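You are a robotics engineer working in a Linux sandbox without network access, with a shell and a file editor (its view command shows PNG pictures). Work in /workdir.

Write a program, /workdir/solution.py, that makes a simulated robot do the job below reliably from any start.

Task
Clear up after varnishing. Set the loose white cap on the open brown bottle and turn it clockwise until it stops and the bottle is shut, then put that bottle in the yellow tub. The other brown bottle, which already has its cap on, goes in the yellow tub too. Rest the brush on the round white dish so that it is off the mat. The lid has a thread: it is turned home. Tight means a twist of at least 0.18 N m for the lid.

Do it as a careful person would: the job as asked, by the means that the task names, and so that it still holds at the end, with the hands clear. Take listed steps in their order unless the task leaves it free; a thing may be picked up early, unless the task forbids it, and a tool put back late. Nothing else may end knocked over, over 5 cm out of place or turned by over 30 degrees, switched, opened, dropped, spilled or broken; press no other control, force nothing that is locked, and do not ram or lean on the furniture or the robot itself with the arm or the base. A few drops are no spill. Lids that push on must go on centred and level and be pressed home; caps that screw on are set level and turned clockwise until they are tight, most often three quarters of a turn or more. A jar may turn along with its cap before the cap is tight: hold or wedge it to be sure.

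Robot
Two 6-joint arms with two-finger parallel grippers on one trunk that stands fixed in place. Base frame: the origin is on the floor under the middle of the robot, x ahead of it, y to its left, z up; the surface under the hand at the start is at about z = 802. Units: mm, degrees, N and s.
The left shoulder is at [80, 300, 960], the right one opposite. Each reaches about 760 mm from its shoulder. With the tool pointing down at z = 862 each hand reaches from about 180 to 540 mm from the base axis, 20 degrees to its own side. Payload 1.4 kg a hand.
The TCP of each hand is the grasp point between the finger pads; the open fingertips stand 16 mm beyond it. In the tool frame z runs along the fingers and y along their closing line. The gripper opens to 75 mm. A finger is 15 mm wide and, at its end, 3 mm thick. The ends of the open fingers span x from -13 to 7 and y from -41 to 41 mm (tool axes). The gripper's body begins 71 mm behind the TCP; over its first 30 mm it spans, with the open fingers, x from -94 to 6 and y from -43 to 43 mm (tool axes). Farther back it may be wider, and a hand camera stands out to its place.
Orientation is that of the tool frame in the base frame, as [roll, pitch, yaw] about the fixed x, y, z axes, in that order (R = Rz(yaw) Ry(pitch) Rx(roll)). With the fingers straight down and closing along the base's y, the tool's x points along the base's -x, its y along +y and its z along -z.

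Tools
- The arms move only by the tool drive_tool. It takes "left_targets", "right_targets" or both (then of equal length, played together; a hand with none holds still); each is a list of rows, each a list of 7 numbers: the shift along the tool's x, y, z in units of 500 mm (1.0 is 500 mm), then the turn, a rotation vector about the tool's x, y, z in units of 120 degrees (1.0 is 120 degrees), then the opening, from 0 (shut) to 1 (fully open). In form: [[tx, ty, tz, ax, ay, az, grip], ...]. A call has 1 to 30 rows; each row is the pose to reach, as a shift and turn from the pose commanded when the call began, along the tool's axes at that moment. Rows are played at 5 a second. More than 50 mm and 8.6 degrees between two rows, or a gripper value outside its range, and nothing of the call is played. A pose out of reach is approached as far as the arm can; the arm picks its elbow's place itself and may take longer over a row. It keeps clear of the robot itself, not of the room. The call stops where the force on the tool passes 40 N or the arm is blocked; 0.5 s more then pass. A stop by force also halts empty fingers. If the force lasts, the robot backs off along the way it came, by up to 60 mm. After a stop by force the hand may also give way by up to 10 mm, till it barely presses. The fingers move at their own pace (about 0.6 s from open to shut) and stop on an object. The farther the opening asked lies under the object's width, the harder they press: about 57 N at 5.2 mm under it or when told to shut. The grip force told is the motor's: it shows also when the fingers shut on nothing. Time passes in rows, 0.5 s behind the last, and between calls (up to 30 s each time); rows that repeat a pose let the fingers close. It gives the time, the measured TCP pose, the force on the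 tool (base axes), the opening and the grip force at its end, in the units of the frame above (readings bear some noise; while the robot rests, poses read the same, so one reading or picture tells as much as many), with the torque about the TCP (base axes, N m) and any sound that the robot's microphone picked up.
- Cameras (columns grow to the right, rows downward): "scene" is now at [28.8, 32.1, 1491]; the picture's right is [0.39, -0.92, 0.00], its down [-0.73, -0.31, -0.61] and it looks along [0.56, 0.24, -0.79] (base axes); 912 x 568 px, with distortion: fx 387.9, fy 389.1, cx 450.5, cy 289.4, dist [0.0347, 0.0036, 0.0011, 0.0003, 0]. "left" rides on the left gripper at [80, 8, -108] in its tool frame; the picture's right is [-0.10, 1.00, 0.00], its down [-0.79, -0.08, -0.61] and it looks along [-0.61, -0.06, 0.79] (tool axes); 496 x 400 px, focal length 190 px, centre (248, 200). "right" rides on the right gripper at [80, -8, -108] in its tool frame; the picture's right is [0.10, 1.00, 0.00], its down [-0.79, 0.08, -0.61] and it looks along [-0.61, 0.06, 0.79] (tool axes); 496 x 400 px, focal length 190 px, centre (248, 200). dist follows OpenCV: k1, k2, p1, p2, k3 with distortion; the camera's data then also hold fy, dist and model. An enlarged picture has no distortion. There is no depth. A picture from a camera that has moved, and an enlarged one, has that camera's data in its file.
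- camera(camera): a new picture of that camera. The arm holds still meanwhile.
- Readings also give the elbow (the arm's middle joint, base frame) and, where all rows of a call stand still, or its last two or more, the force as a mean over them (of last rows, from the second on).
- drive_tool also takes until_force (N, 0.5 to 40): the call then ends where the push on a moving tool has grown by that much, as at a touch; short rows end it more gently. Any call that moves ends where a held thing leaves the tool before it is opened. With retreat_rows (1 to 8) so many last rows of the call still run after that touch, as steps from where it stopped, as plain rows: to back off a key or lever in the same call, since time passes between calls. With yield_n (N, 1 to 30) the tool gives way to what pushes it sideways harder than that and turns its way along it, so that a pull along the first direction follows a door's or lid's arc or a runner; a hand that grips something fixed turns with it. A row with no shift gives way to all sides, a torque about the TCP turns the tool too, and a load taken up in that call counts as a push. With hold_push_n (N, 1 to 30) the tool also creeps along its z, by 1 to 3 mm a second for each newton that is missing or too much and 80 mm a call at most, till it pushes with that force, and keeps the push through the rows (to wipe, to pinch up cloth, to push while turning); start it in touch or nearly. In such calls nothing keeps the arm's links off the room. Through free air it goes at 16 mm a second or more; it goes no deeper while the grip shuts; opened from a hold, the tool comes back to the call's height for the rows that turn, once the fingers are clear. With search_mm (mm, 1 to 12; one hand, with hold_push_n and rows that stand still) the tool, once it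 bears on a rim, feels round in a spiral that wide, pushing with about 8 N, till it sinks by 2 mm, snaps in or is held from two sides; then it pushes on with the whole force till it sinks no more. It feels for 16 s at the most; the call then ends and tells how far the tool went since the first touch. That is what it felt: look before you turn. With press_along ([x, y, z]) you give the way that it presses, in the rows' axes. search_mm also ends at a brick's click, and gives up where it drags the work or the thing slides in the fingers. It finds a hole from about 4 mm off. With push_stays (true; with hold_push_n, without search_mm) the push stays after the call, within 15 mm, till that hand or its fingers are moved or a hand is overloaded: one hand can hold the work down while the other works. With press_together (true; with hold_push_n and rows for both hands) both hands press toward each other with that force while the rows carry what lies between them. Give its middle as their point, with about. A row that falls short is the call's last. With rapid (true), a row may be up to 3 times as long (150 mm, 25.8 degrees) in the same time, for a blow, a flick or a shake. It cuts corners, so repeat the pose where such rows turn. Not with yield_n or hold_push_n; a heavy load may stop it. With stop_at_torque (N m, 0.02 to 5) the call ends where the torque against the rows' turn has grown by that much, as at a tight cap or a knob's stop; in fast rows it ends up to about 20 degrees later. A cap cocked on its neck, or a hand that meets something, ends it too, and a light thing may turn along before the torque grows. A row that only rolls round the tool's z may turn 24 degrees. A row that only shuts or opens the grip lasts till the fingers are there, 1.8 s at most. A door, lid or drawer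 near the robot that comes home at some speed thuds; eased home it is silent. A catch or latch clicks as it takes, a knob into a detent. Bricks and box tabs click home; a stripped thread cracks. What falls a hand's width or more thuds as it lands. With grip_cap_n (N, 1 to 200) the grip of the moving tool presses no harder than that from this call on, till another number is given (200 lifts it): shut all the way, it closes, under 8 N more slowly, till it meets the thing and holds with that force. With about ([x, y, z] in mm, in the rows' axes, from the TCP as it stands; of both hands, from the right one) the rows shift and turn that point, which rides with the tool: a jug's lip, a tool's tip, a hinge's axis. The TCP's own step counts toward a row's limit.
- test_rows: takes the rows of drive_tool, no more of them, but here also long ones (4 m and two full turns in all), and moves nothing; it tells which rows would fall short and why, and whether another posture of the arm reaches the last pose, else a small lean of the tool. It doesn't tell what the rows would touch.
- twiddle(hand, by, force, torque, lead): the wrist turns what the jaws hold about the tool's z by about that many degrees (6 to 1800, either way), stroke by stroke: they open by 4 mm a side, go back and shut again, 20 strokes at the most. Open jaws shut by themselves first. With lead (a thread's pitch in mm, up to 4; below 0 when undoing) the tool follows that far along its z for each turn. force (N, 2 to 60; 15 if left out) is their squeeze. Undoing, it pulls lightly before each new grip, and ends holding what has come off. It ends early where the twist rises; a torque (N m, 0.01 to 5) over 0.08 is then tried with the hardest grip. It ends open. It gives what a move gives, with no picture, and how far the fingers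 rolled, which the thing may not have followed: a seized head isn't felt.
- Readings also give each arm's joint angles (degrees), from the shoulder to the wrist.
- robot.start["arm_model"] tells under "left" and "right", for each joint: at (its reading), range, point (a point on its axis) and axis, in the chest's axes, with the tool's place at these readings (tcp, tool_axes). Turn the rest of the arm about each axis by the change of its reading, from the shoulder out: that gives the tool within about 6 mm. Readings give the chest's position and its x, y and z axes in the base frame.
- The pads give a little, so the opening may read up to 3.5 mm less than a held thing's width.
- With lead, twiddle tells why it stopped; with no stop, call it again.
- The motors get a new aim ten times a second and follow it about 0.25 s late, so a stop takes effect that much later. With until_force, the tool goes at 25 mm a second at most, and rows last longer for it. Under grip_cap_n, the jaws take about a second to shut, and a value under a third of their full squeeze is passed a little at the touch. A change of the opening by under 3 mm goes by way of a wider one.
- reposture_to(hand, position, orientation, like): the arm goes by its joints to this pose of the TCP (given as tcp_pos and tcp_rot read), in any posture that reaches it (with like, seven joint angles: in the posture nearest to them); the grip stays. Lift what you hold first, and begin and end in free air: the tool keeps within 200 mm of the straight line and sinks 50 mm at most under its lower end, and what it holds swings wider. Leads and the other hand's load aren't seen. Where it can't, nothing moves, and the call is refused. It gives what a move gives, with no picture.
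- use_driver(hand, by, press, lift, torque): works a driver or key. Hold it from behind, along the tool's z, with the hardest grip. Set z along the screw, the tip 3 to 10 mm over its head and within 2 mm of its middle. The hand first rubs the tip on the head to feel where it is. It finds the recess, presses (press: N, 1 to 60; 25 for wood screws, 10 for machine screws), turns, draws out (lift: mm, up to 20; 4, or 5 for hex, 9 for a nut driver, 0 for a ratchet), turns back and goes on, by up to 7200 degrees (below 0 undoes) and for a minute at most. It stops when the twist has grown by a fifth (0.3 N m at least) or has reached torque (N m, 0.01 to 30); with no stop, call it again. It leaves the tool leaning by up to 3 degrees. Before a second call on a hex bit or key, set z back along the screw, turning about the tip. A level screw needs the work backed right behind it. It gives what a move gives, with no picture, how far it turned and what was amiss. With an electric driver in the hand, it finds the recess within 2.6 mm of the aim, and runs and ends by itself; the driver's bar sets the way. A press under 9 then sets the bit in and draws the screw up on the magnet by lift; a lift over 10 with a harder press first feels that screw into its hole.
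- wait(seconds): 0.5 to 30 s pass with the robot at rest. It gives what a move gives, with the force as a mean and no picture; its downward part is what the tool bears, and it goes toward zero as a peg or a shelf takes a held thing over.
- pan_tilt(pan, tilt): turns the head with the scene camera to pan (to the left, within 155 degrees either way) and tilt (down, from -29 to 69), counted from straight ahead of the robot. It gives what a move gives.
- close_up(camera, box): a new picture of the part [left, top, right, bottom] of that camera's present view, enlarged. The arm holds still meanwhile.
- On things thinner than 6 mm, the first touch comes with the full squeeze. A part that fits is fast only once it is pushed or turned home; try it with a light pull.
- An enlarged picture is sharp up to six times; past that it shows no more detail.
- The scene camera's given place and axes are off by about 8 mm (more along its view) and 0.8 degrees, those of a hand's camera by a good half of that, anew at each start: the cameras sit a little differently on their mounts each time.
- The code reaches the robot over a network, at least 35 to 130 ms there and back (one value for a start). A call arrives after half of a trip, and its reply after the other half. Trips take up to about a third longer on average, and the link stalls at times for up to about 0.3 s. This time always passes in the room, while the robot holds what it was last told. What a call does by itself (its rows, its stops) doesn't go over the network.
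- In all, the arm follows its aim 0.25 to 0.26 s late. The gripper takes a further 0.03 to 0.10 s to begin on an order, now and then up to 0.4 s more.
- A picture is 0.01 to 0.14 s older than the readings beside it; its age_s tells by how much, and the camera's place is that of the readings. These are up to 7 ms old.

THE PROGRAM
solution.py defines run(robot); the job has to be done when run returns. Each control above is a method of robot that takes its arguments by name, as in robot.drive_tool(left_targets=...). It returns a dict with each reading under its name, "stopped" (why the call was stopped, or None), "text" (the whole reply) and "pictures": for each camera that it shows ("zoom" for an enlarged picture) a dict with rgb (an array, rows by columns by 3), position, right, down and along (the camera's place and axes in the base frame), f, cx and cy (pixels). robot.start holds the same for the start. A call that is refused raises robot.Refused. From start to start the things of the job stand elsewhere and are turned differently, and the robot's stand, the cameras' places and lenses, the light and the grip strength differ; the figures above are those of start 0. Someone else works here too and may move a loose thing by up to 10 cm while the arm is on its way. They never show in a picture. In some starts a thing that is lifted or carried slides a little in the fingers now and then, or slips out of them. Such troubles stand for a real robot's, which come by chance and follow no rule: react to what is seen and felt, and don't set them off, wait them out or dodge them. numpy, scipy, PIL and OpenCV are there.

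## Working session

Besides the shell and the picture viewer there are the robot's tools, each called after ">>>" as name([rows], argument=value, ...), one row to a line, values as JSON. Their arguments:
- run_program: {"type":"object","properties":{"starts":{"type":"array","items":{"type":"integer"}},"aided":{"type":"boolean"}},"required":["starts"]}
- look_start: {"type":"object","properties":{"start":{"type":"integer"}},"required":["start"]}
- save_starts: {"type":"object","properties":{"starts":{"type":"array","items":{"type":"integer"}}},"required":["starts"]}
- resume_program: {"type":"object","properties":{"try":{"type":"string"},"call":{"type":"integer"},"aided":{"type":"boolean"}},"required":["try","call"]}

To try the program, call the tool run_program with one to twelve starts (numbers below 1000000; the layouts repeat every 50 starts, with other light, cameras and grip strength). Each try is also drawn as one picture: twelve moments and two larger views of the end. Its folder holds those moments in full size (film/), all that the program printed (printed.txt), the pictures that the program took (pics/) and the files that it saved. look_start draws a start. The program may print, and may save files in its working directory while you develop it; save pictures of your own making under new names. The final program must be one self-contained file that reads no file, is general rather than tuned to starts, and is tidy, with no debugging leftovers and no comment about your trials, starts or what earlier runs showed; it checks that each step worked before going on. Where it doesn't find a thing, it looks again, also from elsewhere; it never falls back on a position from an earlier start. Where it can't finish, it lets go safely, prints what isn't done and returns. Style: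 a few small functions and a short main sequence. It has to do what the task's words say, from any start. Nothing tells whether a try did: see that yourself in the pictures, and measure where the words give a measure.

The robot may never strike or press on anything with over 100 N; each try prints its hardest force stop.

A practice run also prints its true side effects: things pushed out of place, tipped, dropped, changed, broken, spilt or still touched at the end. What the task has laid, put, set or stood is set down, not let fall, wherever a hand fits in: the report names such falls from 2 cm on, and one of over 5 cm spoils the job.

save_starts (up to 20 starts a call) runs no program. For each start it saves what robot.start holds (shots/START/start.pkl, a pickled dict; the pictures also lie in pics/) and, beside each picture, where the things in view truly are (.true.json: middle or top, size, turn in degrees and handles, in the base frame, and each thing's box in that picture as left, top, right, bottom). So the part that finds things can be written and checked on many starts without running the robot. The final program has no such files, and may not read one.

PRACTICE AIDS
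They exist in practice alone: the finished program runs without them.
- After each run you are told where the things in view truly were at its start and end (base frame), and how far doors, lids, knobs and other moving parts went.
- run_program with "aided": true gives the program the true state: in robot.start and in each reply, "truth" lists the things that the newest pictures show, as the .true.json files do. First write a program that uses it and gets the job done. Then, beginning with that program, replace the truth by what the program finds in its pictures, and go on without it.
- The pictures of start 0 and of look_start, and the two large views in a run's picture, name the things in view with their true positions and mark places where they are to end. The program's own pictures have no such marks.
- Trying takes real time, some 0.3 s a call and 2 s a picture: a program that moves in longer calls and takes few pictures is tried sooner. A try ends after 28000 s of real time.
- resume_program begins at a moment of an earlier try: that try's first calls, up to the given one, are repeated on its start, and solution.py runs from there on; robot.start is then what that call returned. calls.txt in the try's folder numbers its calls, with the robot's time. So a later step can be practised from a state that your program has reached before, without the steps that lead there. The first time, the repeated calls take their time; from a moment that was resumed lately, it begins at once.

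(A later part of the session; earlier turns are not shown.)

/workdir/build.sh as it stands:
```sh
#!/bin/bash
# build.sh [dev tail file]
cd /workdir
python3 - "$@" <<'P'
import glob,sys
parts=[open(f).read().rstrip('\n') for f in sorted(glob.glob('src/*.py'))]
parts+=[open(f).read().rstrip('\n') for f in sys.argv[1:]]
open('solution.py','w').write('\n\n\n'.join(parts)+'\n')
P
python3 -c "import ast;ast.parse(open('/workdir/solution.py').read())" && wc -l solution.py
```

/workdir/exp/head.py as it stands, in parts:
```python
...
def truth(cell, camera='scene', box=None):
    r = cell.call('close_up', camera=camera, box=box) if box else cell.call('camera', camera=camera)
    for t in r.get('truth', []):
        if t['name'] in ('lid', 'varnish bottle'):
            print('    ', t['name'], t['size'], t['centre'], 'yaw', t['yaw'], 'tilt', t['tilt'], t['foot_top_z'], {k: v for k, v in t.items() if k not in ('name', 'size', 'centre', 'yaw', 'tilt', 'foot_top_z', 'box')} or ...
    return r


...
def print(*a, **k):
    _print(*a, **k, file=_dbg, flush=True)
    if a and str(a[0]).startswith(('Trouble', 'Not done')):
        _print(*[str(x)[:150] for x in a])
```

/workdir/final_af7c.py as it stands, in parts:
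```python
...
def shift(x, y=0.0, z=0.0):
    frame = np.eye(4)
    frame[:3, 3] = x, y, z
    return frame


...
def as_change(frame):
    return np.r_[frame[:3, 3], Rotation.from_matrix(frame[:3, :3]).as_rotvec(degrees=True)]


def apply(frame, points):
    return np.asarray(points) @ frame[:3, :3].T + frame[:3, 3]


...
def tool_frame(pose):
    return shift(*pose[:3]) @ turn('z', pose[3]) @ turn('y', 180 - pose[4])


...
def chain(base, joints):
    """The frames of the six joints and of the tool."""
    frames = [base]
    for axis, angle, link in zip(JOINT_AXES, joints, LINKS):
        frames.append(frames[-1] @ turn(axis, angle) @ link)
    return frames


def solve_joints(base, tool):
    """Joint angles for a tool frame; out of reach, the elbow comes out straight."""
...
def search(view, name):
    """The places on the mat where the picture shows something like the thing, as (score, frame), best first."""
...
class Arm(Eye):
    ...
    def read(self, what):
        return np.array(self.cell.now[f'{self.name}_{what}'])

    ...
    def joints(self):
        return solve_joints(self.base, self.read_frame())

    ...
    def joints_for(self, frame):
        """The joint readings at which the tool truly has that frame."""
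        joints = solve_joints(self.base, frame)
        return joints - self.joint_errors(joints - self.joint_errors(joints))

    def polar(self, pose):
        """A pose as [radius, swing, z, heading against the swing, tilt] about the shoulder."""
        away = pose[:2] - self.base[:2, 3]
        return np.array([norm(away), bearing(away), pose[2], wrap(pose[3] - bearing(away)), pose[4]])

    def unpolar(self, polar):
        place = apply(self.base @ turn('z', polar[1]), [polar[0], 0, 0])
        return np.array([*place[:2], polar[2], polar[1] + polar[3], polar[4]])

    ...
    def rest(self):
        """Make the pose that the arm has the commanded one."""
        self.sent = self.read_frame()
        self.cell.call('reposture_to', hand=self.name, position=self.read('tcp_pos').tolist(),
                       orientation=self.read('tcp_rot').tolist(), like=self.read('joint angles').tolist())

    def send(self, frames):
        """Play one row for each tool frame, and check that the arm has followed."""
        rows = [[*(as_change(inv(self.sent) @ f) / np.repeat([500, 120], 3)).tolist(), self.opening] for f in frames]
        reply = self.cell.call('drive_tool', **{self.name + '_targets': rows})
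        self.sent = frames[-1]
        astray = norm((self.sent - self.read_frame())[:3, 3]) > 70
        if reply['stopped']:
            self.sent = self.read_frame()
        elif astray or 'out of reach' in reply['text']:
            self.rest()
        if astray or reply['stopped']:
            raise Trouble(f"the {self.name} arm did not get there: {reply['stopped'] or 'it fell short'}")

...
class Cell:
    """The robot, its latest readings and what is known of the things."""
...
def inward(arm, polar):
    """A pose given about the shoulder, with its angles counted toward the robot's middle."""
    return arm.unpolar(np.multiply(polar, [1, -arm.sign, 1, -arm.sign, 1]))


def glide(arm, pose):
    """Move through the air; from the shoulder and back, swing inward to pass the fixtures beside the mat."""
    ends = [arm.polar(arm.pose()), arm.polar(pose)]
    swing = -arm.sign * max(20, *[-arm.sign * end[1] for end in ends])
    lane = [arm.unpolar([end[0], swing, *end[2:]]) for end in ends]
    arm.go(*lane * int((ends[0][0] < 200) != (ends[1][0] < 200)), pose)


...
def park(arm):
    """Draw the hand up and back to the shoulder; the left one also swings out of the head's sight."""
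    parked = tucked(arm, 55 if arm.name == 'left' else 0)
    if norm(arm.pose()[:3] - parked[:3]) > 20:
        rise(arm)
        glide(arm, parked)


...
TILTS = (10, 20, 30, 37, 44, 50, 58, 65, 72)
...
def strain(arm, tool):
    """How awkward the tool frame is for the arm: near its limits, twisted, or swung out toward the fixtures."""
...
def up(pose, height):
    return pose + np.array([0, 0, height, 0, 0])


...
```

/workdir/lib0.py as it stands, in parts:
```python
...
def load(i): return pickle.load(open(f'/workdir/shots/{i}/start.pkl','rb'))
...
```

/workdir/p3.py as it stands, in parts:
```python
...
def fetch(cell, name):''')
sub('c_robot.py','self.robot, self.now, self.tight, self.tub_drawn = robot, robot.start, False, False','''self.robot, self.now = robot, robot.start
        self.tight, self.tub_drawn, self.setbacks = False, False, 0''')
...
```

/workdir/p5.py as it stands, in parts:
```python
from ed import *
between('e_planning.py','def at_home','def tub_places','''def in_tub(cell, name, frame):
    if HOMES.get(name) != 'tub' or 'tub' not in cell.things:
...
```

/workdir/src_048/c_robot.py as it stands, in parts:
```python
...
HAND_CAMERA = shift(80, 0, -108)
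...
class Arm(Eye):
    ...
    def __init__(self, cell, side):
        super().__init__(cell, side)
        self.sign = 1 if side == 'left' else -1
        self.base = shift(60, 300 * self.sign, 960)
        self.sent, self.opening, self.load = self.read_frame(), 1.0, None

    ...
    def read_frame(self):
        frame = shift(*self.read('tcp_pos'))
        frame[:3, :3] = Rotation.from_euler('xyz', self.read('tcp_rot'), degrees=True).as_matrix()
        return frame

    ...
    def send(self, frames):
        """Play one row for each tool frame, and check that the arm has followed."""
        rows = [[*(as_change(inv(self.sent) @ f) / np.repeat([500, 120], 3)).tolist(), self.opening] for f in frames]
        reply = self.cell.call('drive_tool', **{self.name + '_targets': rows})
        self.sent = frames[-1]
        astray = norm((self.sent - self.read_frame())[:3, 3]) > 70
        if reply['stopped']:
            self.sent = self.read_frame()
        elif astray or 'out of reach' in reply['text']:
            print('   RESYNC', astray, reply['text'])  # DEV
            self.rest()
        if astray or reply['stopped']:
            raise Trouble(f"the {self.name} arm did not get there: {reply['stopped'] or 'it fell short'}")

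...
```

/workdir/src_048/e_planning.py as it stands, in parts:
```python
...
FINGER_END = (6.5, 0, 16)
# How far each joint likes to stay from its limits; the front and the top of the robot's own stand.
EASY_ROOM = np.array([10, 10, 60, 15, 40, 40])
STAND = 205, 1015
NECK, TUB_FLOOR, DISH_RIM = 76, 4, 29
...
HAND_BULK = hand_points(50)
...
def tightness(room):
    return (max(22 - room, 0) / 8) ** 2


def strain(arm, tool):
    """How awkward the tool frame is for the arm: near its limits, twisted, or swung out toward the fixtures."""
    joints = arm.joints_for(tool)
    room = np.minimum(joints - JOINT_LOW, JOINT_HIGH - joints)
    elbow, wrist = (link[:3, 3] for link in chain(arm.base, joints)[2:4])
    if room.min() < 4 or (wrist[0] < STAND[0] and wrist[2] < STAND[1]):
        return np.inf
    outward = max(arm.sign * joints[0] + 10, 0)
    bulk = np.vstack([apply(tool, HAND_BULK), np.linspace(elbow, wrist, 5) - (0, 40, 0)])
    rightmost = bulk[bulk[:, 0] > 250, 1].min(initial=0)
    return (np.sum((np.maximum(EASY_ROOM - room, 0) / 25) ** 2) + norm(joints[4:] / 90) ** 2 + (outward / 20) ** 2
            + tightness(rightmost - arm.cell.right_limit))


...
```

```bash
cd /workdir && sed -n 88,196p runs/055_start47/calls.txt | sed 's/drive_tool/D/;s/close_up/z/;s/camera/C/;s/ s / /' | tr '\n' ';'; echo; ls runs/055_start47/pics | grep png | tr '\n' ' ' | sed 's/.png//g'; cat > exp/e_reach.py <<'E'
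def run(robot):
    cell = Cell(robot)
    arm = cell.arms[0]
    print('pose', arm.pose(), arm.joints(), arm.read('joint angles'), robot.start['text'][:600])
    def rows(arm, frames):
        return [[*(as_change(inv(arm.sent) @ f) / np.repeat([500, 120], 3)).tolist(), 0.8] for f in frames]
    arm.rest()
    r = robot.test_rows(right_targets=rows(arm, [tool_frame(up(arm.pose(), -22))]))
    print(r)
    park(arm)
    rng = np.random.default_rng(0)
    out = []
    for arm in cell.arms:
        arm.rest()
        glide(arm, inward(arm, (330, 25, 950, 0, 20)))
        while sum(o[0] == arm.name for o in out) < 150:
            pose = np.array([rng.uniform(230, 430), arm.sign * rng.uniform(-300, 330), rng.choice([815, 815, 880]), 0, rng.choice(TILTS[:6])])
            pose[3] = arm.polar(pose)[1] + rng.uniform(-100, 100)
            cost = strain(arm, tool_frame(pose))
            if cost < 8:
                a, b = arm.polar(arm.pose()), arm.polar(up(pose, 950 - pose[2]))
                way = [arm.unpolar(p) for p in np.linspace(a, b, 4)[1:]] + [pose]
                try:
                    r = robot.test_rows(**{arm.name + '_targets': rows(arm, [chain(arm.base, arm.joints_for(tool_frame(p)))[-1] for p in way])})
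                    out.append((arm.name, pose, cost, r['text']))
                except robot.Refused as e:
                    out.append((arm.name, pose, cost, 'REFUSED ' + str(e)))
        park(arm)
    pickle.dump(out, open('reach.pkl', 'wb'))
E
./build.sh exp/head.py exp/e_reach.py
```

```text
88 153.0 D;89 156.4 D;90 159.2 D;91 161.6 D;92 166.8 D;93 172.1 D;94 173.9 D;95 175.7 D;96 179.7 D;97 183.7 D;98 183.8 C;99 184.0 z;100 186.2 D;101 189.6 D;102 189.7 C;103 190.8 D;104 196.5 D;105 202.1 D;106 204.3 D;107 204.4 C;108 204.5 z;109 206.2 D;110 208.2 D;111 209.8 D;112 211.2 D;113 212.4 D;114 214.0 D;115 216.6 D;116 216.7 C;117 216.8 z;118 218.7 D;119 220.0 D;120 221.8 D;121 223.6 D;122 225.4 D;123 227.2 D;124 229.1 D;125 230.9 D;126 232.7 D;127 234.1 D;128 235.3 D;129 236.9 D;130 241.3 D;131 245.8 D;132 246.0 C;133 246.2 z;134 248.1 D;135 249.3 D;136 251.1 D;137 252.9 D;138 254.7 D;139 256.5 D;140 258.1 D;141 259.6 D;142 261.0 D;143 262.4 D;144 264.3 D;145 265.5 D;146 267.5 D;147 269.7 D;148 275.3 D;149 281.0 D;150 282.6 D;151 286.6 D;152 290.6 D;153 290.7 C;154 290.9 z;155 291.1 z;156 291.3 z;157 291.5 z;158 296.1 D;159 300.3 D;160 304.3 D;161 306.1 D;162 306.9 D;163 307.8 D;164 308.6 D;165 309.5 D;166 311.3 D;167 312.5 D;168 314.3 D;169 315.5 D;170 319.7 D;171 323.9 D;172 324.1 C;173 324.3 z;174 324.4 z;175 324.7 z;176 324.9 z;177 325.2 z;178 328.2 D;179 333.8 D;180 339.4 D;181 339.5 C;182 339.7 z;183 339.9 z;184 341.8 D;185 342.0 C;186 342.2 z;187 344.2 D;188 345.1 D;189 346.4 D;190 347.9 D;191 350.7 D;192 355.6 D;193 355.6 C;194 356.9 D;195 361.1 D;196 365.3 D;
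000_left 000_right 000_scene 012_scene 013_zoom 014_zoom 015_zoom 016_zoom 017_zoom 018_zoom 022_zoom 025_zoom 027_zoom 030_left 032_left 035_left 037_left 043_zoom 045_right 048_right 051_right 053_right 056_scene 057_scene 058_zoom 059_zoom 060_zoom 061_zoom 062_zoom 063_zoom 067_right 068_zoom 070_right 071_zoom 080_right 081_zoom 084_right 085_zoom 087_right 088_zoom 101_right 102_zoom 121_right 122_zoom 125_right 131_right 132_zoom 141_right 142_zoom 160_right 161_zoom 184_scene 185_zoom 186_zoom 187_zoom 188_zoom 205_scene 206_zoom 207_zoom 208_zoom 209_zoom 210_zoom 214_left 215_zoom 216_zoom 219_left 220_zoom 227_left 233_left 234_zoom 265_left 266_zoom 289_left 290_zoom 313_left 314_zoom 316_left 317_zoom 326_scene 327_zoom 328_zoom 329_zoom 330_zoom 331_zoom 334_right 335_zoom 337_right 338_zoom 349_right 350_zoom 352_right 353_zoom 363_scene 364_zoom 365_zoom 366_zoom 367_zoom 368_zoom 372_right 373_zoom 376_right 377_zoom 410_scene 411_zoom 412_zoom 413_zoom 414_zoom 415_zoom 419_right 420_zoom 423_right 424_zoom 446_scene 447_zoom 448_zoom 449_zoom 450_zoom 451_zoom 455_right 456_zoom 459_right 460_zoom 493_scene 494_zoom 495_zoom 496_zoom 497_zoom 498_zoom 502_right 503_zoom 506_right 507_zoom 529_scene 530_zoom 531_zoom 532_zoom 533_zoom 534_zoom 538_left 539_zoom 540_scene 541_zoom 543_left 544_zoom 545_zoom 546_scene 547_zoom 569_scene 570_zoom 571_zoom 572_zoom 573_zoom 574_zoom 575_zoom 1641 solution.py
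```

>>> resume_program(try="055_start47", call=333)

```text
start 47: the program ran to its end; ended at 615 s after 313 calls; force stops 0; side effects: none; picture: runs/056_start47/film.png
truly, at the start (base frame, mm): varnish bottle middle [495.0, -150.0, 839.0], turned 2.0 degrees; yellow parts tub middle [526.0, -12.0, 829.0], turned -97.0 degrees; varnish bottle middle [295.0, -20.0, 835.0], turned -90.0 degrees; glue brush middle [342.0, 135.0, 808.0], turned 13.0 degrees; glue dish middle [526.0, 160.0, 816.0], turned -134.0 degrees; lid middle [415.0, -260.0, 807.0], turned -90.0 degrees; lid middle [295.0, -20.0, 867.0], turned -90.0 degrees; long spacer block middle [570.0, -536.0, 825.0], turned -90.0 degrees; taped riser block middle [602.0, 562.0, 881.0], turned -90.0 degrees; short stop block middle [585.0, 638.0, 980.0], turned -110.0 degrees
truly, at the end (base frame, mm): varnish bottle middle [511.0, 30.0, 843.0], turned 25.0 degrees; yellow parts tub middle [526.0, -12.0, 829.0], turned -97.0 degrees; varnish bottle middle [530.0, -47.0, 839.0], turned -82.0 degrees; glue brush middle [342.0, 135.0, 808.0], turned 13.0 degrees; glue dish middle [526.0, 160.0, 816.0], turned -134.0 degrees; lid middle [530.0, -47.0, 871.0], turned -82.0 degrees; lid middle [511.0, 30.0, 879.0], turned 83.0 degrees; long spacer block middle [570.0, -536.0, 825.0], turned -90.0 degrees
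```

```bash
cd /workdir && cp final_af7c.py solution.py; cut -c1-1500 runs/056_start47/dbg.txt; python3 - <<'E'
import pickle, numpy as np, collections, re
import final_af7c as S
np.set_printoptions(precision=0,suppress=True,linewidth=200)
out=pickle.load(open('runs/056_start47/reach.pkl','rb'))
print(collections.Counter(re.sub(r'-?\d+\.?\d*','#',o[3])[:260] for o in out).most_common(8))
E
```

```text
pose [269.26 132.59 854.7   14.07  46.09] [73.28 33.76 82.33 34.68 37.97 49.52] [ 73.3  33.7   0.   96.1  21.  127.9  49.5] clock: 548.4
left_tcp_pos: [177.6, 462.8, 1023.7]
left_tcp_rot: [179.1, 29.5, -123.1]
left_wrist_force: [1.0, 0.8, 0.0]
left_wrist_torque: [-0.01, -0.01, -0.04]
left_finger_gap: 39.5
left_gripper_force: 0.1
left_joint angles: [-52.5, -32.3, 0.0, 119.6, 63.2, 93.1, 3.9]
left_elbow: [-13.3, 203.4, 1181.5]
right_tcp_pos: [270.4, 136.4, 857.7]
right_tcp_rot: [178.1, 46.5, -167.3]
right_wrist_force: [-1.1, 0.7, 1.0]
right_wrist_torque: [-0.04, 0.0, -0.06]
right_finger_gap: 46.2
right_gripper_force: 0.0
right_joint angles: [73.3, 33.7, 0.0, 96.1, 21.0, 127.9, 49.5]
right_elbow: [108.4, -141.2, 1179.
{'stopped': None, 'text': "right hand would fall short: row 1 (row 1: the arm would meet the robot's body; short by 19.0 mm and 1.0 degrees; no clear posture reaches the last pose from here; it does with the tool turned by [-10.0, 8.0, -8.0] degrees about the base axes)", 'right hand would fall short': "row 1 (row 1: the arm would meet the robot's body; short by 19.0 mm and 1.0 degrees; no clear posture reaches the last pose from here; it does with the tool turned by [-10.0, 8.0, -8.0] degrees about the base axes)", 'pictures': {}}
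[('every row is in reach', 258), ("right hand would fall short: row # (row #: the arm would meet the robot's body; short by # mm and # degrees; no clear posture reaches the last pose from here; it does with the tool turned by [#, #, #] degrees about the base axes)", 15), ("left hand would fall short: row # (row #: the arm would meet the robot's body; short by # mm and # degrees; no clear posture reaches the last pose from here; it does with the tool turned by [#, #, #] degrees about the base axes)", 8), ('left hand would fall short: row # (row #: the arm would meet the other arm; short by # mm and # degrees; no clear posture reaches the last pose from here; it does with the tool turned by [#, #, #] degrees about the base axes)', 5), ('left hand would fall short: row # (row #: joint # at its end (# is at the shoulder); short by # mm and # degrees; another posture of the arm reaches the last pose)', 4), ('right hand would fall short: row # (row #: joint # at its end (# is at the shoulder); short by # mm and # degrees; another posture of the arm reaches the last pose)', 3), ('left hand would fall short: row #, # (row #: the arm would meet the other arm; short by # mm and # degrees; no clear posture reaches the last pose from here; it does with the tool turned by [#, #, #] degrees about the base axes)', 3), ('left hand would fall short: row # (row #: the arm would meet the other arm; short by # mm and # degrees; another posture of the arm reaches the last pose)', 2)]
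```

```bash
cd /workdir && cat > t70.py <<'E'
import pickle, numpy as np, collections, re
from final_af7c import *
np.set_printoptions(precision=0,suppress=True,linewidth=220)
out=pickle.load(open('runs/056_start47/reach.pkl','rb'))
rows=[]
for side,pose,cost,text in out:
    s=1 if side=='left' else -1
    base=shift(60,300*s,960)
    T=tool_frame(pose); q=solve_joints(base,T); F=chain(base,q)
    el,w1,w2=F[2][:3,3],F[3][:3,3],F[4][:3,3]; cam=apply(T,[80,0,-108])
    m=re.search(r'short: row ([\d, ]+) \(row \d+: (.*?); short by ([\d.]+)',text)
    tag='ok' if not m else m.group(2)[-12:]+' '+m.group(1)+' '+m.group(3)
    if not m and 'every' not in text: tag=text[:60]
    rows.append((w1[0],side,pose,q,el,w1,w2,cam,round(cost,1),tag))
for r in sorted(rows,key=lambda r:r[0]):
    if r[-1]!='ok' or (r[0]<235 and abs(r[5][1])<260): print(r[1][0],'pose',r[2],'q',r[3],'el',r[4],'w1',r[5],'w2',r[6],'cam',r[7],r[8],r[9])
E
python3 t70.py | cut -c1-230
```

```text
r pose [238. 178. 815.   2.  50.] q [81. 52. 59. 55. 49. 72.] el [  98.  -74. 1121.] w1 [ 136.  157. 1028.] w2 [139. 174. 956.] cam [104. 173. 823.] 1.0 robot's body 4 43.0
l pose [239. 210. 815.  24.  50.] q [-56.  -9. 149.  28. -49. -74.] el [  48.  317. 1221.] w1 [ 140.  183. 1028.] w2 [148. 170. 956.] cam [116. 156. 823.] 4.9 robot's body 4 45.0
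r pose [ 247. -115.  815.   19.   44.] q [ 56.  -6. 148.   0.  24.  28.] el [  55. -308. 1222.] w1 [ 142. -180. 1024.] w2 [ 167. -142.  965.] cam [ 122. -158.  837.] 4.0 robot's body 4 31.0
r pose [ 246. -251.  815.  -33.   50.] q [ 45. -13. 152.  27.  49.  72.] el [  33. -327. 1218.] w1 [ 150. -210. 1027.] w2 [ 163. -197.  956.] cam [ 134. -178.  823.] 5.3 robot's body 4 45.0
l pose [ 237. -216.  815.  -34.   44.] q [-77.  47.  69.  28. -29. -34.] el [ 108.   92. 1139.] w1 [ 158. -128. 1026.] w2 [ 167. -169.  965.] cam [ 127. -142.  837.] 0.2 he other arm 4 69.0
l pose [251.  73. 815. -43.  44.] q [-53.  -1. 145.  -8.  -7.  -7.] el [  70.  287. 1224.] w1 [ 159.  171. 1019.] w2 [189. 130. 965.] cam [154. 163. 837.] 3.4 robot's body 4 32.0
l pose [ 249. -147.  880.    1.   44.] q [-77.  43.  59.  67. -43. -73.] el [ 105.  106. 1154.] w1 [ 161. -134. 1103.] w2 [ 165. -149. 1030.] cam [ 116. -150.  902.] 0.9 he other arm 4 37.0
r pose [ 247. -225.  815.  -30.   44.] q [ 46. -10. 147.  30.  42.  71.] el [  41. -319. 1220.] w1 [ 162. -195. 1037.] w2 [ 174. -182.  965.] cam [ 132. -158.  837.] 4.4 robot's body 4 30.0
l pose [233. 221. 880. -37.  30.] q [-21. -36. 140.  46.   8.  15.] el [ -65.  347. 1175.] w1 [ 163.  261. 1111.] w2 [ 197.  249. 1046.] cam [135. 296. 934.] 2.7 robot's body 4 43.0
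r pose [ 232. -149.  815.   70.   44.] q [ 26. -15. 153.   7. -29. -35.] el [  17. -321. 1215.] w1 [ 166. -247. 1026.] w2 [ 204. -228.  965.] cam [ 188. -274.  837.] 4.9 robot's body 4 10.0
r pose [ 231. -154.  880.   72.   44.] q [ 24. -31. 143.  35. -31. -38.] el [ -45. -348. 1187.] w1 [ 168. -251. 1092.] w2 [ 205. -234. 1030.] cam [ 190. -280.  902.] 3.3 ok
l pose [237. 212. 815.   7.  30.] q [-35. -18. 148.  27. -20. -38.] el [  11.  335. 1212.] w1 [ 169.  223. 1049.] w2 [192. 207. 981.] cam [115. 197. 869.] 4.0 robot's body 4 10.0
r pose [ 257. -155.  880.   -2.   37.] q [ 48. -19. 133.  40.  27.  43.] el [  17. -348. 1210.] w1 [ 170. -177. 1106.] w2 [ 192. -153. 1039.] cam [ 128. -151.  918.] 2.1 ok
l pose [ 262. -115.  880.  -23.   44.] q [-72.  26.  89.  33. -32. -40.] el [ 102.  173. 1198.] w1 [ 173.  -45. 1093.] w2 [ 185.  -82. 1030.] cam [140. -64. 902.] 0.3 ok
r pose [247.  96. 880.  59.  50.] q [ 66.  13. 113.   4.   5.   5.] el [  92. -227. 1217.] w1 [ 173.  -41. 1068.] w2 [ 196.   11. 1021.] cam [178. -19. 888.] 0.3 ok
r pose [282. 148. 815.   9.  50.] q [74. 43. 78. 32. 44. 54.] el [ 115. -107. 1152.] w1 [ 175.  101. 1022.] w2 [184. 133. 956.] cam [149. 127. 823.] 0.6 robot's body 4 44.0
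r pose [ 243. -226.  815.  -13.   30.] q [ 31. -17. 147.  27.  20.  40.] el [  10. -330. 1212.] w1 [ 175. -231. 1049.] w2 [ 199. -216.  981.] cam [ 123. -199.  869.] 3.9 ok
l pose [ 241. -151.  815.    7.   37.] q [-76.  52.  56.  67. -37. -81.] el [ 116.   80. 1124.] w1 [ 175. -153. 1048.] w2 [ 177. -159.  974.] cam [ 113. -167.  853.] 1.1 he other arm 4 115.0
l pose [246. 146. 880.  39.  50.] q [ -63.    6.  116.   73.  -48. -109.] el [  80.  259. 1223.] w1 [ 177.   66. 1092.] w2 [ 169.   83. 1021.] cam [142.  61. 888.] 3.9 ok
l pose [253.   3. 815.  28.  44.] q [ -71.   32.   93.   63.  -43. -102.] el [ 114.  148. 1183.] w1 [ 183.  -47. 1038.] w2 [179. -37. 965.] cam [136. -60. 837.] 2.6 robot's body 4 29.0
r pose [254.  31. 815.  35.  37.] q [ 64.  18. 115.  13.  17.  24.] el [ 104. -207. 1211.] w1 [ 183.  -43. 1036.] w2 [201.  -6. 974.] cam [148. -43. 853.] 0.5 robot's body 4 14.0
l pose [254. -63. 815. -31.  37.] q [-67.  24. 107.  18. -21. -30.] el [ 109.  183. 1202.] w1 [ 183.    7. 1037.] w2 [198. -29. 974.] cam [144.   5. 853.] 0.3 robot's body 4 14.0
l pose [231.  26. 880.  19.  30.] q [-66.  13. 100.  64. -30. -84.] el [  92.  228. 1217.] w1 [ 186.   15. 1120.] w2 [ 188.   11. 1046.] cam [114. -14. 934.] 1.1 ok
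r pose [247.  78. 815.  49.  37.] q [ 66.  24. 108.  13.  10.  14.] el [ 111. -184. 1201.] w1 [ 187.  -11. 1034.] w2 [204.  29. 974.] cam [162. -20. 853.] 0.1 robot's body 4 14.0
l pose [254. 215. 815.  15.  30.] q [-33. -12. 144.  27. -22. -43.] el [  29.  320. 1218.] w1 [ 188.  218. 1050.] w2 [210. 204. 981.] cam [135. 184. 869.] 3.5 ok
r pose [253. 144. 815.  57.  44.] q [69. 32. 99.  6.  8.  9.] el [ 119. -151. 1184.] w1 [ 189.   27. 1019.] w2 [207.  74. 965.] cam [181.  33. 837.] 0.0 ok
r pose [231. 185. 880.  46.  30.] q [73. 41. 60. 52. 13. 23.] el [ 117. -117. 1160.] w1 [ 190.  120. 1112.] w2 [ 200.  152. 1046.] cam [146.  96. 934.] 0.1 ok
l pose [299.  55. 815.  11.  50.] q [-62.  19. 119.  23. -47. -64.] el [ 109.  208. 1210.] w1 [ 190.   57. 1025.] w2 [202.  36. 956.] cam [168.  29. 823.] 1.4 robot's body 4 46.0
l pose [266.  -1. 815.  -2.  37.] q [-65.  21. 109.  31. -32. -58.] el [ 108.  197. 1207.] w1 [ 191.   23. 1044.] w2 [201.   1. 974.] cam [137.   3. 853.] 0.7 robot's body 4 14.0
r pose [303.  92. 815.  -2.  50.] q [70. 39. 85. 36. 47. 63.] el [ 123. -125. 1166.] w1 [ 195.   71. 1025.] w2 [203.  95. 956.] cam [168.  97. 823.] 0.8 robot's body 4 44.0
r pose [ 265. -180.  815.  -43.   50.] q [ 55.  12. 127.  51.  49. 102.] el [ 103. -239. 1218.] w1 [ 199. -103. 1029.] w2 [ 192. -112.  956.] cam [167. -88. 823.] 3.9 robot's body 4 45.0
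l pose [311. 281. 880.  30.  44.] q [-19. -21. 138.  31. -32. -40.] el [ -12.  325. 1206.] w1 [ 201.  252. 1093.] w2 [ 238.  239. 1030.] cam [196. 214. 902.] 2.7 ok
l pose [ 307. -117.  880.  -30.   50.] q [-66.  25.  95.  16. -27. -25.] el [ 113.  180. 1200.] w1 [ 201.  -20. 1074.] w2 [ 222.  -67. 1021.] cam [192. -49. 888.] 0.2 ok
r pose [256.  69. 815.  11.  30.] q [67. 31. 91. 40. 25. 53.] el [ 120. -156. 1186.] w1 [ 203.   40. 1052.] w2 [212.  61. 981.] cam [135.  46. 869.] 0.4 ok
r pose [294. 182. 815.   3.  44.] q [73. 55. 53. 54. 41. 62.] el [ 131.  -75. 1112.] w1 [ 203.  155. 1035.] w2 [210. 177. 965.] cam [162. 175. 837.] 0.9 robot's body 4 29.0
l pose [ 252. -113.  815.  -66.   37.] q [-65.  29.  99.  15.   0.   1.] el [ 123.  165. 1190.] w1 [ 206.  -14. 1033.] w2 [225. -54. 974.] cam [199.   4. 853.] 0.0 ok
l pose [348. 136. 815. -11.  50.] q [-37.   8. 141. -16. -20. -17.] el [ 103.  267. 1222.] w1 [ 208.  188. 1006.] w2 [251. 155. 956.] cam [216. 162. 823.] 2.9 ok
l pose [268. -61. 880.  23.  37.] q [-69.  35.  70.  77. -37. -92.] el [ 121.  141. 1177.] w1 [ 208.  -87. 1113.] w2 [ 207.  -86. 1039.] cam [ 149. -110.  918.] 1.6 ok
r pose [316. 112. 815.  31.  50.] q [ 65.  33. 100.   2.  25.  23.] el [ 130. -152. 1181.] w1 [ 209.   14. 1008.] w2 [231.  61. 956.] cam [201.  43. 823.] 0.1 ok
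l pose [233.  55. 815.  -1.  20.] q [-57.  13. 116.  40. -16. -54.] el [ 103.  233. 1217.] w1 [ 209.   68. 1059.] w2 [218.  56. 986.] cam [121.  58. 889.] 0.8 ok
l pose [291.  53. 815. -59.  44.] q [-43.   8. 136.  -6.  11.  11.] el [ 101.  262. 1222.] w1 [ 211.  159. 1019.] w2 [248. 125. 965.] cam [222. 166. 837.] 2.1 ok
r pose [284. -56. 880. -13.  37.] q [ 58.   9. 107.  50.  35.  66.] el [  91. -250. 1221.] w1 [ 211.  -57. 1111.] w2 [ 221.  -42. 1039.] cam [159. -28. 918.] 0.8 ok
r pose [252. -94. 815.  70.  30.] q [ 43.   2. 133.  18. -13. -24.] el [  80. -281. 1224.] w1 [ 212. -159. 1047.] w2 [ 236. -136.  981.] cam [ 210. -209.  869.] 1.9 ok
l pose [264.  12. 880.  12.  30.] q [-62.  16.  96.  59. -29. -71.] el [ 104.  219. 1214.] w1 [ 214.   13. 1119.] w2 [ 220.    2. 1046.] cam [144. -13. 934.] 0.7 ok
r pose [302. -63. 815.  15.  37.] q [ 51.  11. 125.  12.  20.  29.] el [ 104. -246. 1219.] w1 [ 215. -111. 1037.] w2 [240. -81. 974.] cam [178. -98. 853.] 1.2 robot's body 4 11.0
r pose [342. -76. 880.  32.  50.] q [ 41.  -3. 131.   2.   7.   6.] el [  65. -296. 1224.] w1 [ 215. -165. 1069.] w2 [ 258. -128. 1021.] cam [ 228. -147.  888.] 1.6 ok
r pose [291. 154. 815.  16.  37.] q [69. 45. 69. 41. 29. 47.] el [ 135. -106. 1146.] w1 [ 218.  108. 1042.] w2 [229. 136. 974.] cam [167. 119. 853.] 0.4 robot's body 4 13.0
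l pose [320. 205. 815.  33.  50.] q [-40.   6. 135.  19. -47. -64.] el [  98.  268. 1222.] w1 [ 218.  167. 1025.] w2 [237. 151. 956.] cam [207. 132. 823.] 2.8 ok
r pose [255. 118. 880.  76.  37.] q [ 63.  23.  91.  29.  -8. -10.] el [ 116. -189. 1203.] w1 [ 219.   16. 1099.] w2 [ 239.   55. 1039.] cam [223.  -7. 918.] 0.0 ok
r pose [330. 175. 880.   0.  50.] q [70. 51. 47. 60. 46. 60.] el [ 137.  -87. 1125.] w1 [ 221.  148. 1089.] w2 [ 231.  174. 1021.] cam [196. 174. 888.] 1.2 ok
l pose [272. 262. 815.  43.  30.] q [-21.  -7. 139.  34. -27. -61.] el [  47.  305. 1222.] w1 [ 222.  238. 1053.] w2 [239. 231. 981.] cam [182. 178. 869.] 3.1 ok
r pose [299.  29. 880.  66.  50.] q [ 50.   7. 120.   4. -12. -11.] el [  95. -259. 1222.] w1 [ 224. -105. 1069.] w2 [ 259.  -62. 1021.] cam [245. -94. 888.] 0.7 ok
r pose [ 317. -180.  815.  -10.   37.] q [ 34.   1. 136.  15.  25.  38.] el [  82. -285. 1224.] w1 [ 224. -188. 1039.] w2 [ 253. -169.  974.] cam [ 190. -157.  853.] 2.4 ok
l pose [340.  90. 815. -21.  44.] q [-42.  10. 132.  -4. -15. -16.] el [ 110.  255. 1220.] w1 [ 225.  152. 1020.] w2 [262. 119. 965.] cam [216. 136. 837.] 1.8 ok
l pose [ 234. -151.  815.  -99.   50.] q [-62.  33. 100.   4.  28.  26.] el [ 138.  155. 1181.] w1 [ 225.   -8. 1009.] w2 [249. -53. 956.] cam [255. -19. 823.] 0.2 ok
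r pose [255. -88. 880.  24.  20.] q [ 49.  -0. 114.  48.   8.  23.] el [  73. -285. 1224.] w1 [ 225. -112. 1122.] w2 [ 241.  -95. 1051.] cam [ 153. -135.  954.] 0.4 ok
l pose [ 240. -132.  815. -159.   10.] q [-69.  51.  54.  75.  10.  90.] el [ 140.   90. 1127.] w1 [ 226. -137. 1060.] w2 [ 226. -137.  987.] cam [331. -97. 907.] 1.5 he shoulder) 3 15.0
l pose [ 277. -190.  880.  -31.   30.] q [-69.  49.  46.  61. -18. -34.] el [ 138.   96. 1134.] w1 [ 227. -139. 1113.] w2 [ 238. -167. 1046.] cam [ 171. -127.  934.] 0.7 he other arm 4 67.0
r pose [296. 145. 815.  57.  44.] q [63. 35. 93.  8.  4.  4.] el [ 138. -147. 1176.] w1 [ 228.   29. 1019.] w2 [251.  75. 965.] cam [225.  34. 837.] 0.0 ok
l pose [ 240. -160.  880. -138.   10.] q [-70.  58.  27.  92.   9.  68.] el [ 143.   71. 1101.] w1 [ 228. -165. 1125.] w2 [ 230. -169. 1052.] cam [313. -95. 972.] 2.8 he other arm 3, 4 20.0
l pose [ 240.  113.  880. -136.   10.] q [-49.   1. 112.  66.  10.  86.] el [  77.  280. 1224.] w1 [ 229.  104. 1125.] w2 [ 229.  103. 1052.] cam [309. 182. 972.] 1.3 ok
r pose [ 246. -111.  815.   86.   20.] q [ 43.   5. 126.  34. -13. -41.] el [  92. -270. 1223.] w1 [ 231. -140. 1058.] w2 [ 245. -127.  986.] cam [ 238. -223.  889.] 1.3 ok
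r pose [ 301. -164.  815.  -29.   37.] q [ 42.   7. 127.  32.  35.  67.] el [  98. -265. 1222.] w1 [ 232. -144. 1046.] w2 [ 244. -132.  974.] cam [ 189. -101.  853.] 2.0 robot's body 4 6.0
r pose [236. 222. 815. 101.  44.] q [ 66.  46.  72.  23. -23. -26.] el [ 144. -107. 1142.] w1 [ 233.   97. 1023.] w2 [251. 139. 965.] cam [261.  91. 837.] 0.2 ok
l pose [255. 104. 880.  20.  20.] q [-48.   2. 112.  59. -18. -66.] el [  78.  279. 1224.] w1 [ 233.  107. 1125.] w2 [ 240.   99. 1051.] cam [149.  67. 954.] 0.8 ok
r pose [ 276. -172.  815.   76.   37.] q [ 18.  -3. 139.  22. -31. -52.] el [  67. -298. 1224.] w1 [ 234. -243. 1043.] w2 [ 261. -235.  974.] cam [ 245. -297.  853.] 2.9 ok
l pose [ 347. -201.  880.  -16.   50.] q [-68.  49.  52.  42. -37. -40.] el [ 143.   96. 1132.] w1 [ 236. -133. 1080.] w2 [ 252. -174. 1021.] cam [ 218. -164.  888.] 0.6 he other arm 3, 4 10.0
l pose [ 304. -271.  815.  -62.   50.] q [-68.  55.  60.  15.  -4.  -3.] el [ 150.   81. 1110.] w1 [ 237. -131. 1003.] w2 [ 258. -183.  956.] cam [ 242. -152.  823.] 0.0 he other arm 4 130.0
r pose [302.  37. 815. -23.  37.] q [63. 38. 81. 59. 37. 86.] el [ 142. -138. 1169.] w1 [ 241.   60. 1048.] w2 [243.  63. 974.] cam [184.  88. 853.] 1.2 robot's body 4 9.0
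l pose [ 259. -267.  815.  -91.   44.] q [-67.  56.  55.  28.  16.  18.] el [ 151.   80. 1109.] w1 [ 242. -138. 1021.] w2 [ 261. -183.  965.] cam [ 262. -134.  837.] 0.2 he other arm 4 132.0
l pose [ 294. -267.  815.  -83.   50.] q [-65.  54.  61.  16.  14.  12.] el [ 160.   88. 1113.] w1 [ 258. -118. 1005.] w2 [ 281. -168.  956.] cam [ 277. -134.  823.] 0.1 he other arm 4 116.0
l pose [ 258. -249.  815. -108.   30.] q [-67.  69.  22.  65.  19.  37.] el [ 163.   54. 1054.] w1 [ 260. -179. 1049.] w2 [ 272. -206.  981.] cam [ 296. -132.  869.] 3.0 he other arm 3, 4 29.0
l pose [ 366. -120.  815. -115.   10.] q [-55.  70.  17.  87.   9.  60.] el [ 213.   79. 1050.] w1 [ 356. -128. 1060.] w2 [ 360. -133.  987.] cam [407. -32. 907.] 3.8 he shoulder) 3 6.0
l pose [ 261. -114.  815. -155.   50.] q [-52.  59.  46.  89.  48. 109.] el [ 212.  106. 1095.] w1 [ 362.  -86. 1027.] w2 [350. -71. 956.] cam [382. -56. 823.] 4.0 he shoulder) 3, 4 24.0
r pose [357. 130. 815. -41.  10.] q [54. 72. 14. 95. 10. 95.] el [ 220.  -81. 1042.] w1 [ 369.  121. 1060.] w2 [368. 120. 987.] cam [284. 194. 907.] 5.8 he shoulder) 3 30.0
l pose [ 339.  -23.  880. -146.   37.] q [-41.  44.  54.  93.  35. 109.] el [ 215.  166. 1148.] w1 [ 405.    4. 1112.] w2 [ 393.   13. 1039.] cam [447.  48. 918.] 3.7 he shoulder) 3 11.0
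l pose [ 339.  -67.  815. -149.   37.] q [-45.  57.  46.  88.  36. 108.] el [ 231.  130. 1104.] w1 [ 405.  -43. 1047.] w2 [395. -34. 974.] cam [450.  -1. 853.] 3.7 he shoulder) 3, 4 22.0
r pose [417.  56. 815. 120.  10.] q [ 46.  62.  33.  82. -10. -74.] el [ 235. -116. 1084.] w1 [ 408.   66. 1060.] w2 [410.  68. 987.] cam [466. -28. 907.] 2.1 he shoulder) 3 9.0
l pose [ 361.   -9.  880. -140.   37.] q [-37.  44.  54.  91.  36. 106.] el [ 222.  176. 1149.] w1 [ 421.   25. 1112.] w2 [ 411.   32. 1039.] cam [460.  73. 918.] 3.2 he shoulder) 3 6.0
r pose [406. -22. 815. 138.  30.] q [  33.   50.   57.   81.  -29. -107.] el [ 247. -178. 1129.] w1 [ 449.  -46. 1054.] w2 [440. -52. 981.] cam [ 498. -105.  869.] 3.1 he shoulder) 3 10.0
```

```bash
cd /workdir && cp -r src src_055 && cat ed.py && grep -c reposture runs/05[1245]_*/calls.txt | grep -v ':2$'; python3 - <<'E'
from ed import *
import re
def rep(f,a,b):
    s=open('src/'+f).read(); assert s.count(a)==1,(f,a,s.count(a)); open('src/'+f,'w').write(s.replace(a,b))
rep('c_robot.py',"self.sent, self.opening, self.load = self.read_frame(), 1.0, None","self.sent, self.opening, self.load, self.barred = self.read_frame(), 1.0, None, []")
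rep('c_robot.py',"""        elif astray or 'out of reach' in reply['text']:
""","""        elif astray or 'out of reach' in reply['text']:
            self.barred.append(self.sent)
""")
rep('e_planning.py',"""# How far each joint likes to stay from its limits; the front and the top of the robot's own stand.
""","""# How far each joint likes to stay from its limits; how far ahead, or else how high, the wrist and the hand's camera
# must be to clear the robot's own stand.
""")
rep('e_planning.py',"STAND = 205, 1015","STAND = np.array([(205, 1015), (205, 885)])")
rep('e_planning.py','''    """How awkward the tool frame is for the arm: near its limits, twisted, or swung out toward the fixtures."""
''','''    """How awkward the tool frame is: near the arm's limits or the fixtures, twisted, or where the arm fell short."""
''')
rep('e_planning.py',"""    if room.min() < 4 or (wrist[0] < STAND[0] and wrist[2] < STAND[1]):
""","""    if room.min() < 4 or (np.array([wrist, (tool @ HAND_CAMERA)[:3, 3]])[:, ::2] < STAND).all(1).any():
""")
rep('e_planning.py',"""    rightmost = bulk[bulk[:, 0] > 250, 1].min(initial=0)
""","""    rightmost = bulk[bulk[:, 0] > 250, 1].min(initial=0)
    barred = any(np.abs(apply(tool - frame, HAND_BULK)).max() < 60 for frame in arm.barred)
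""")
rep('e_planning.py',"""            + tightness(rightmost - arm.cell.right_limit))""","""            + tightness(rightmost - arm.cell.right_limit) + 4 * barred)""")
E
grep -n "def free_places" -A 24 src/e_planning.py; grep -n "range(20)\|tries\[name\] < 5" src/*.py; ls shots | tr '\n' ' '; nproc
```

```text
def sub(f,a,b,n=1):
    f='/workdir/src/'+f; s=open(f).read(); assert s.count(a)>=1,(f,a); open(f,'w').write(s.replace(a,b) if n==0 else s.replace(a,b,n))
def between(f,a,b,new):
    f='/workdir/src/'+f; s=open(f).read(); i=s.index(a); j=s.index(b,i+1) if b else len(s); open(f,'w').write(s[:i]+new+s[j:])
runs/054_start214/calls.txt:3
runs/054_start222/calls.txt:3
runs/055_start46/calls.txt:3
runs/055_start47/calls.txt:46
141:def free_places(cell, name):
142-    """Free places on the mat between where things have stood, best where the next grip can take the thing on."""
143-    def off_reach(site):
144-        home = None if name in FALLEN else cell.things.get(HOMES.get(name))
145-        arm = nearest_arm(cell, standing(*site) if home is None else home)
146-        return abs(norm(site - arm.base[:2, 3]) - (400 if home is None else 490)) / 50
147-
148-    def righting(frame):
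149-        held, _ = righting_grip(name)
150-        return min(max(best_place(cell, arm, held, [(0, frame @ turn('z', error))], 50, [name])[0]
151-                       for error in (-10, 10)) for arm in cell.arms)
152-
153-    sites = {tuple(np.round((a + (b - a) * part) / 30) * 30)
154-             for a, b in itertools.combinations(cell.ground, 2) for part in np.linspace(0, 1, 7)}
155-    long, wide, radius, _ = BULKS[name]
156-    places = []
157-    for cost, frame in turned([(off_reach(site), standing(*site)) for site in sorted(sites, key=off_reach)]):
158-        room = clearance(cell, apply(frame, np.linspace((-long, 0, 5), (long, 0, 5), 5)), [name]) - wide - radius
159-        if room > 20 and len(places) < 400:
160-            places.append((cost + max(70 - room, 0) / 20 + (righting(frame) if name in FALLEN else 0), frame))
161-    return places
162-
163-
164-def goal_finder(cell, name, home):
165-    """A function that gives a grip's best (cost, frame) for the thing: at its home, or else on the mat."""
src/g_main.py:53:    for _ in range(20):
src/g_main.py:59:            name = next((name for name in left_to_do(cell) if tries[name] < 5), None)
0 1 10 11 12 13 14 15 16 17 18 19 2 20 21 22 23 24 25 26 27 28 29 3 30 31 32 33 34 35 36 37 38 39 4 5 6 7 8 9 2
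```

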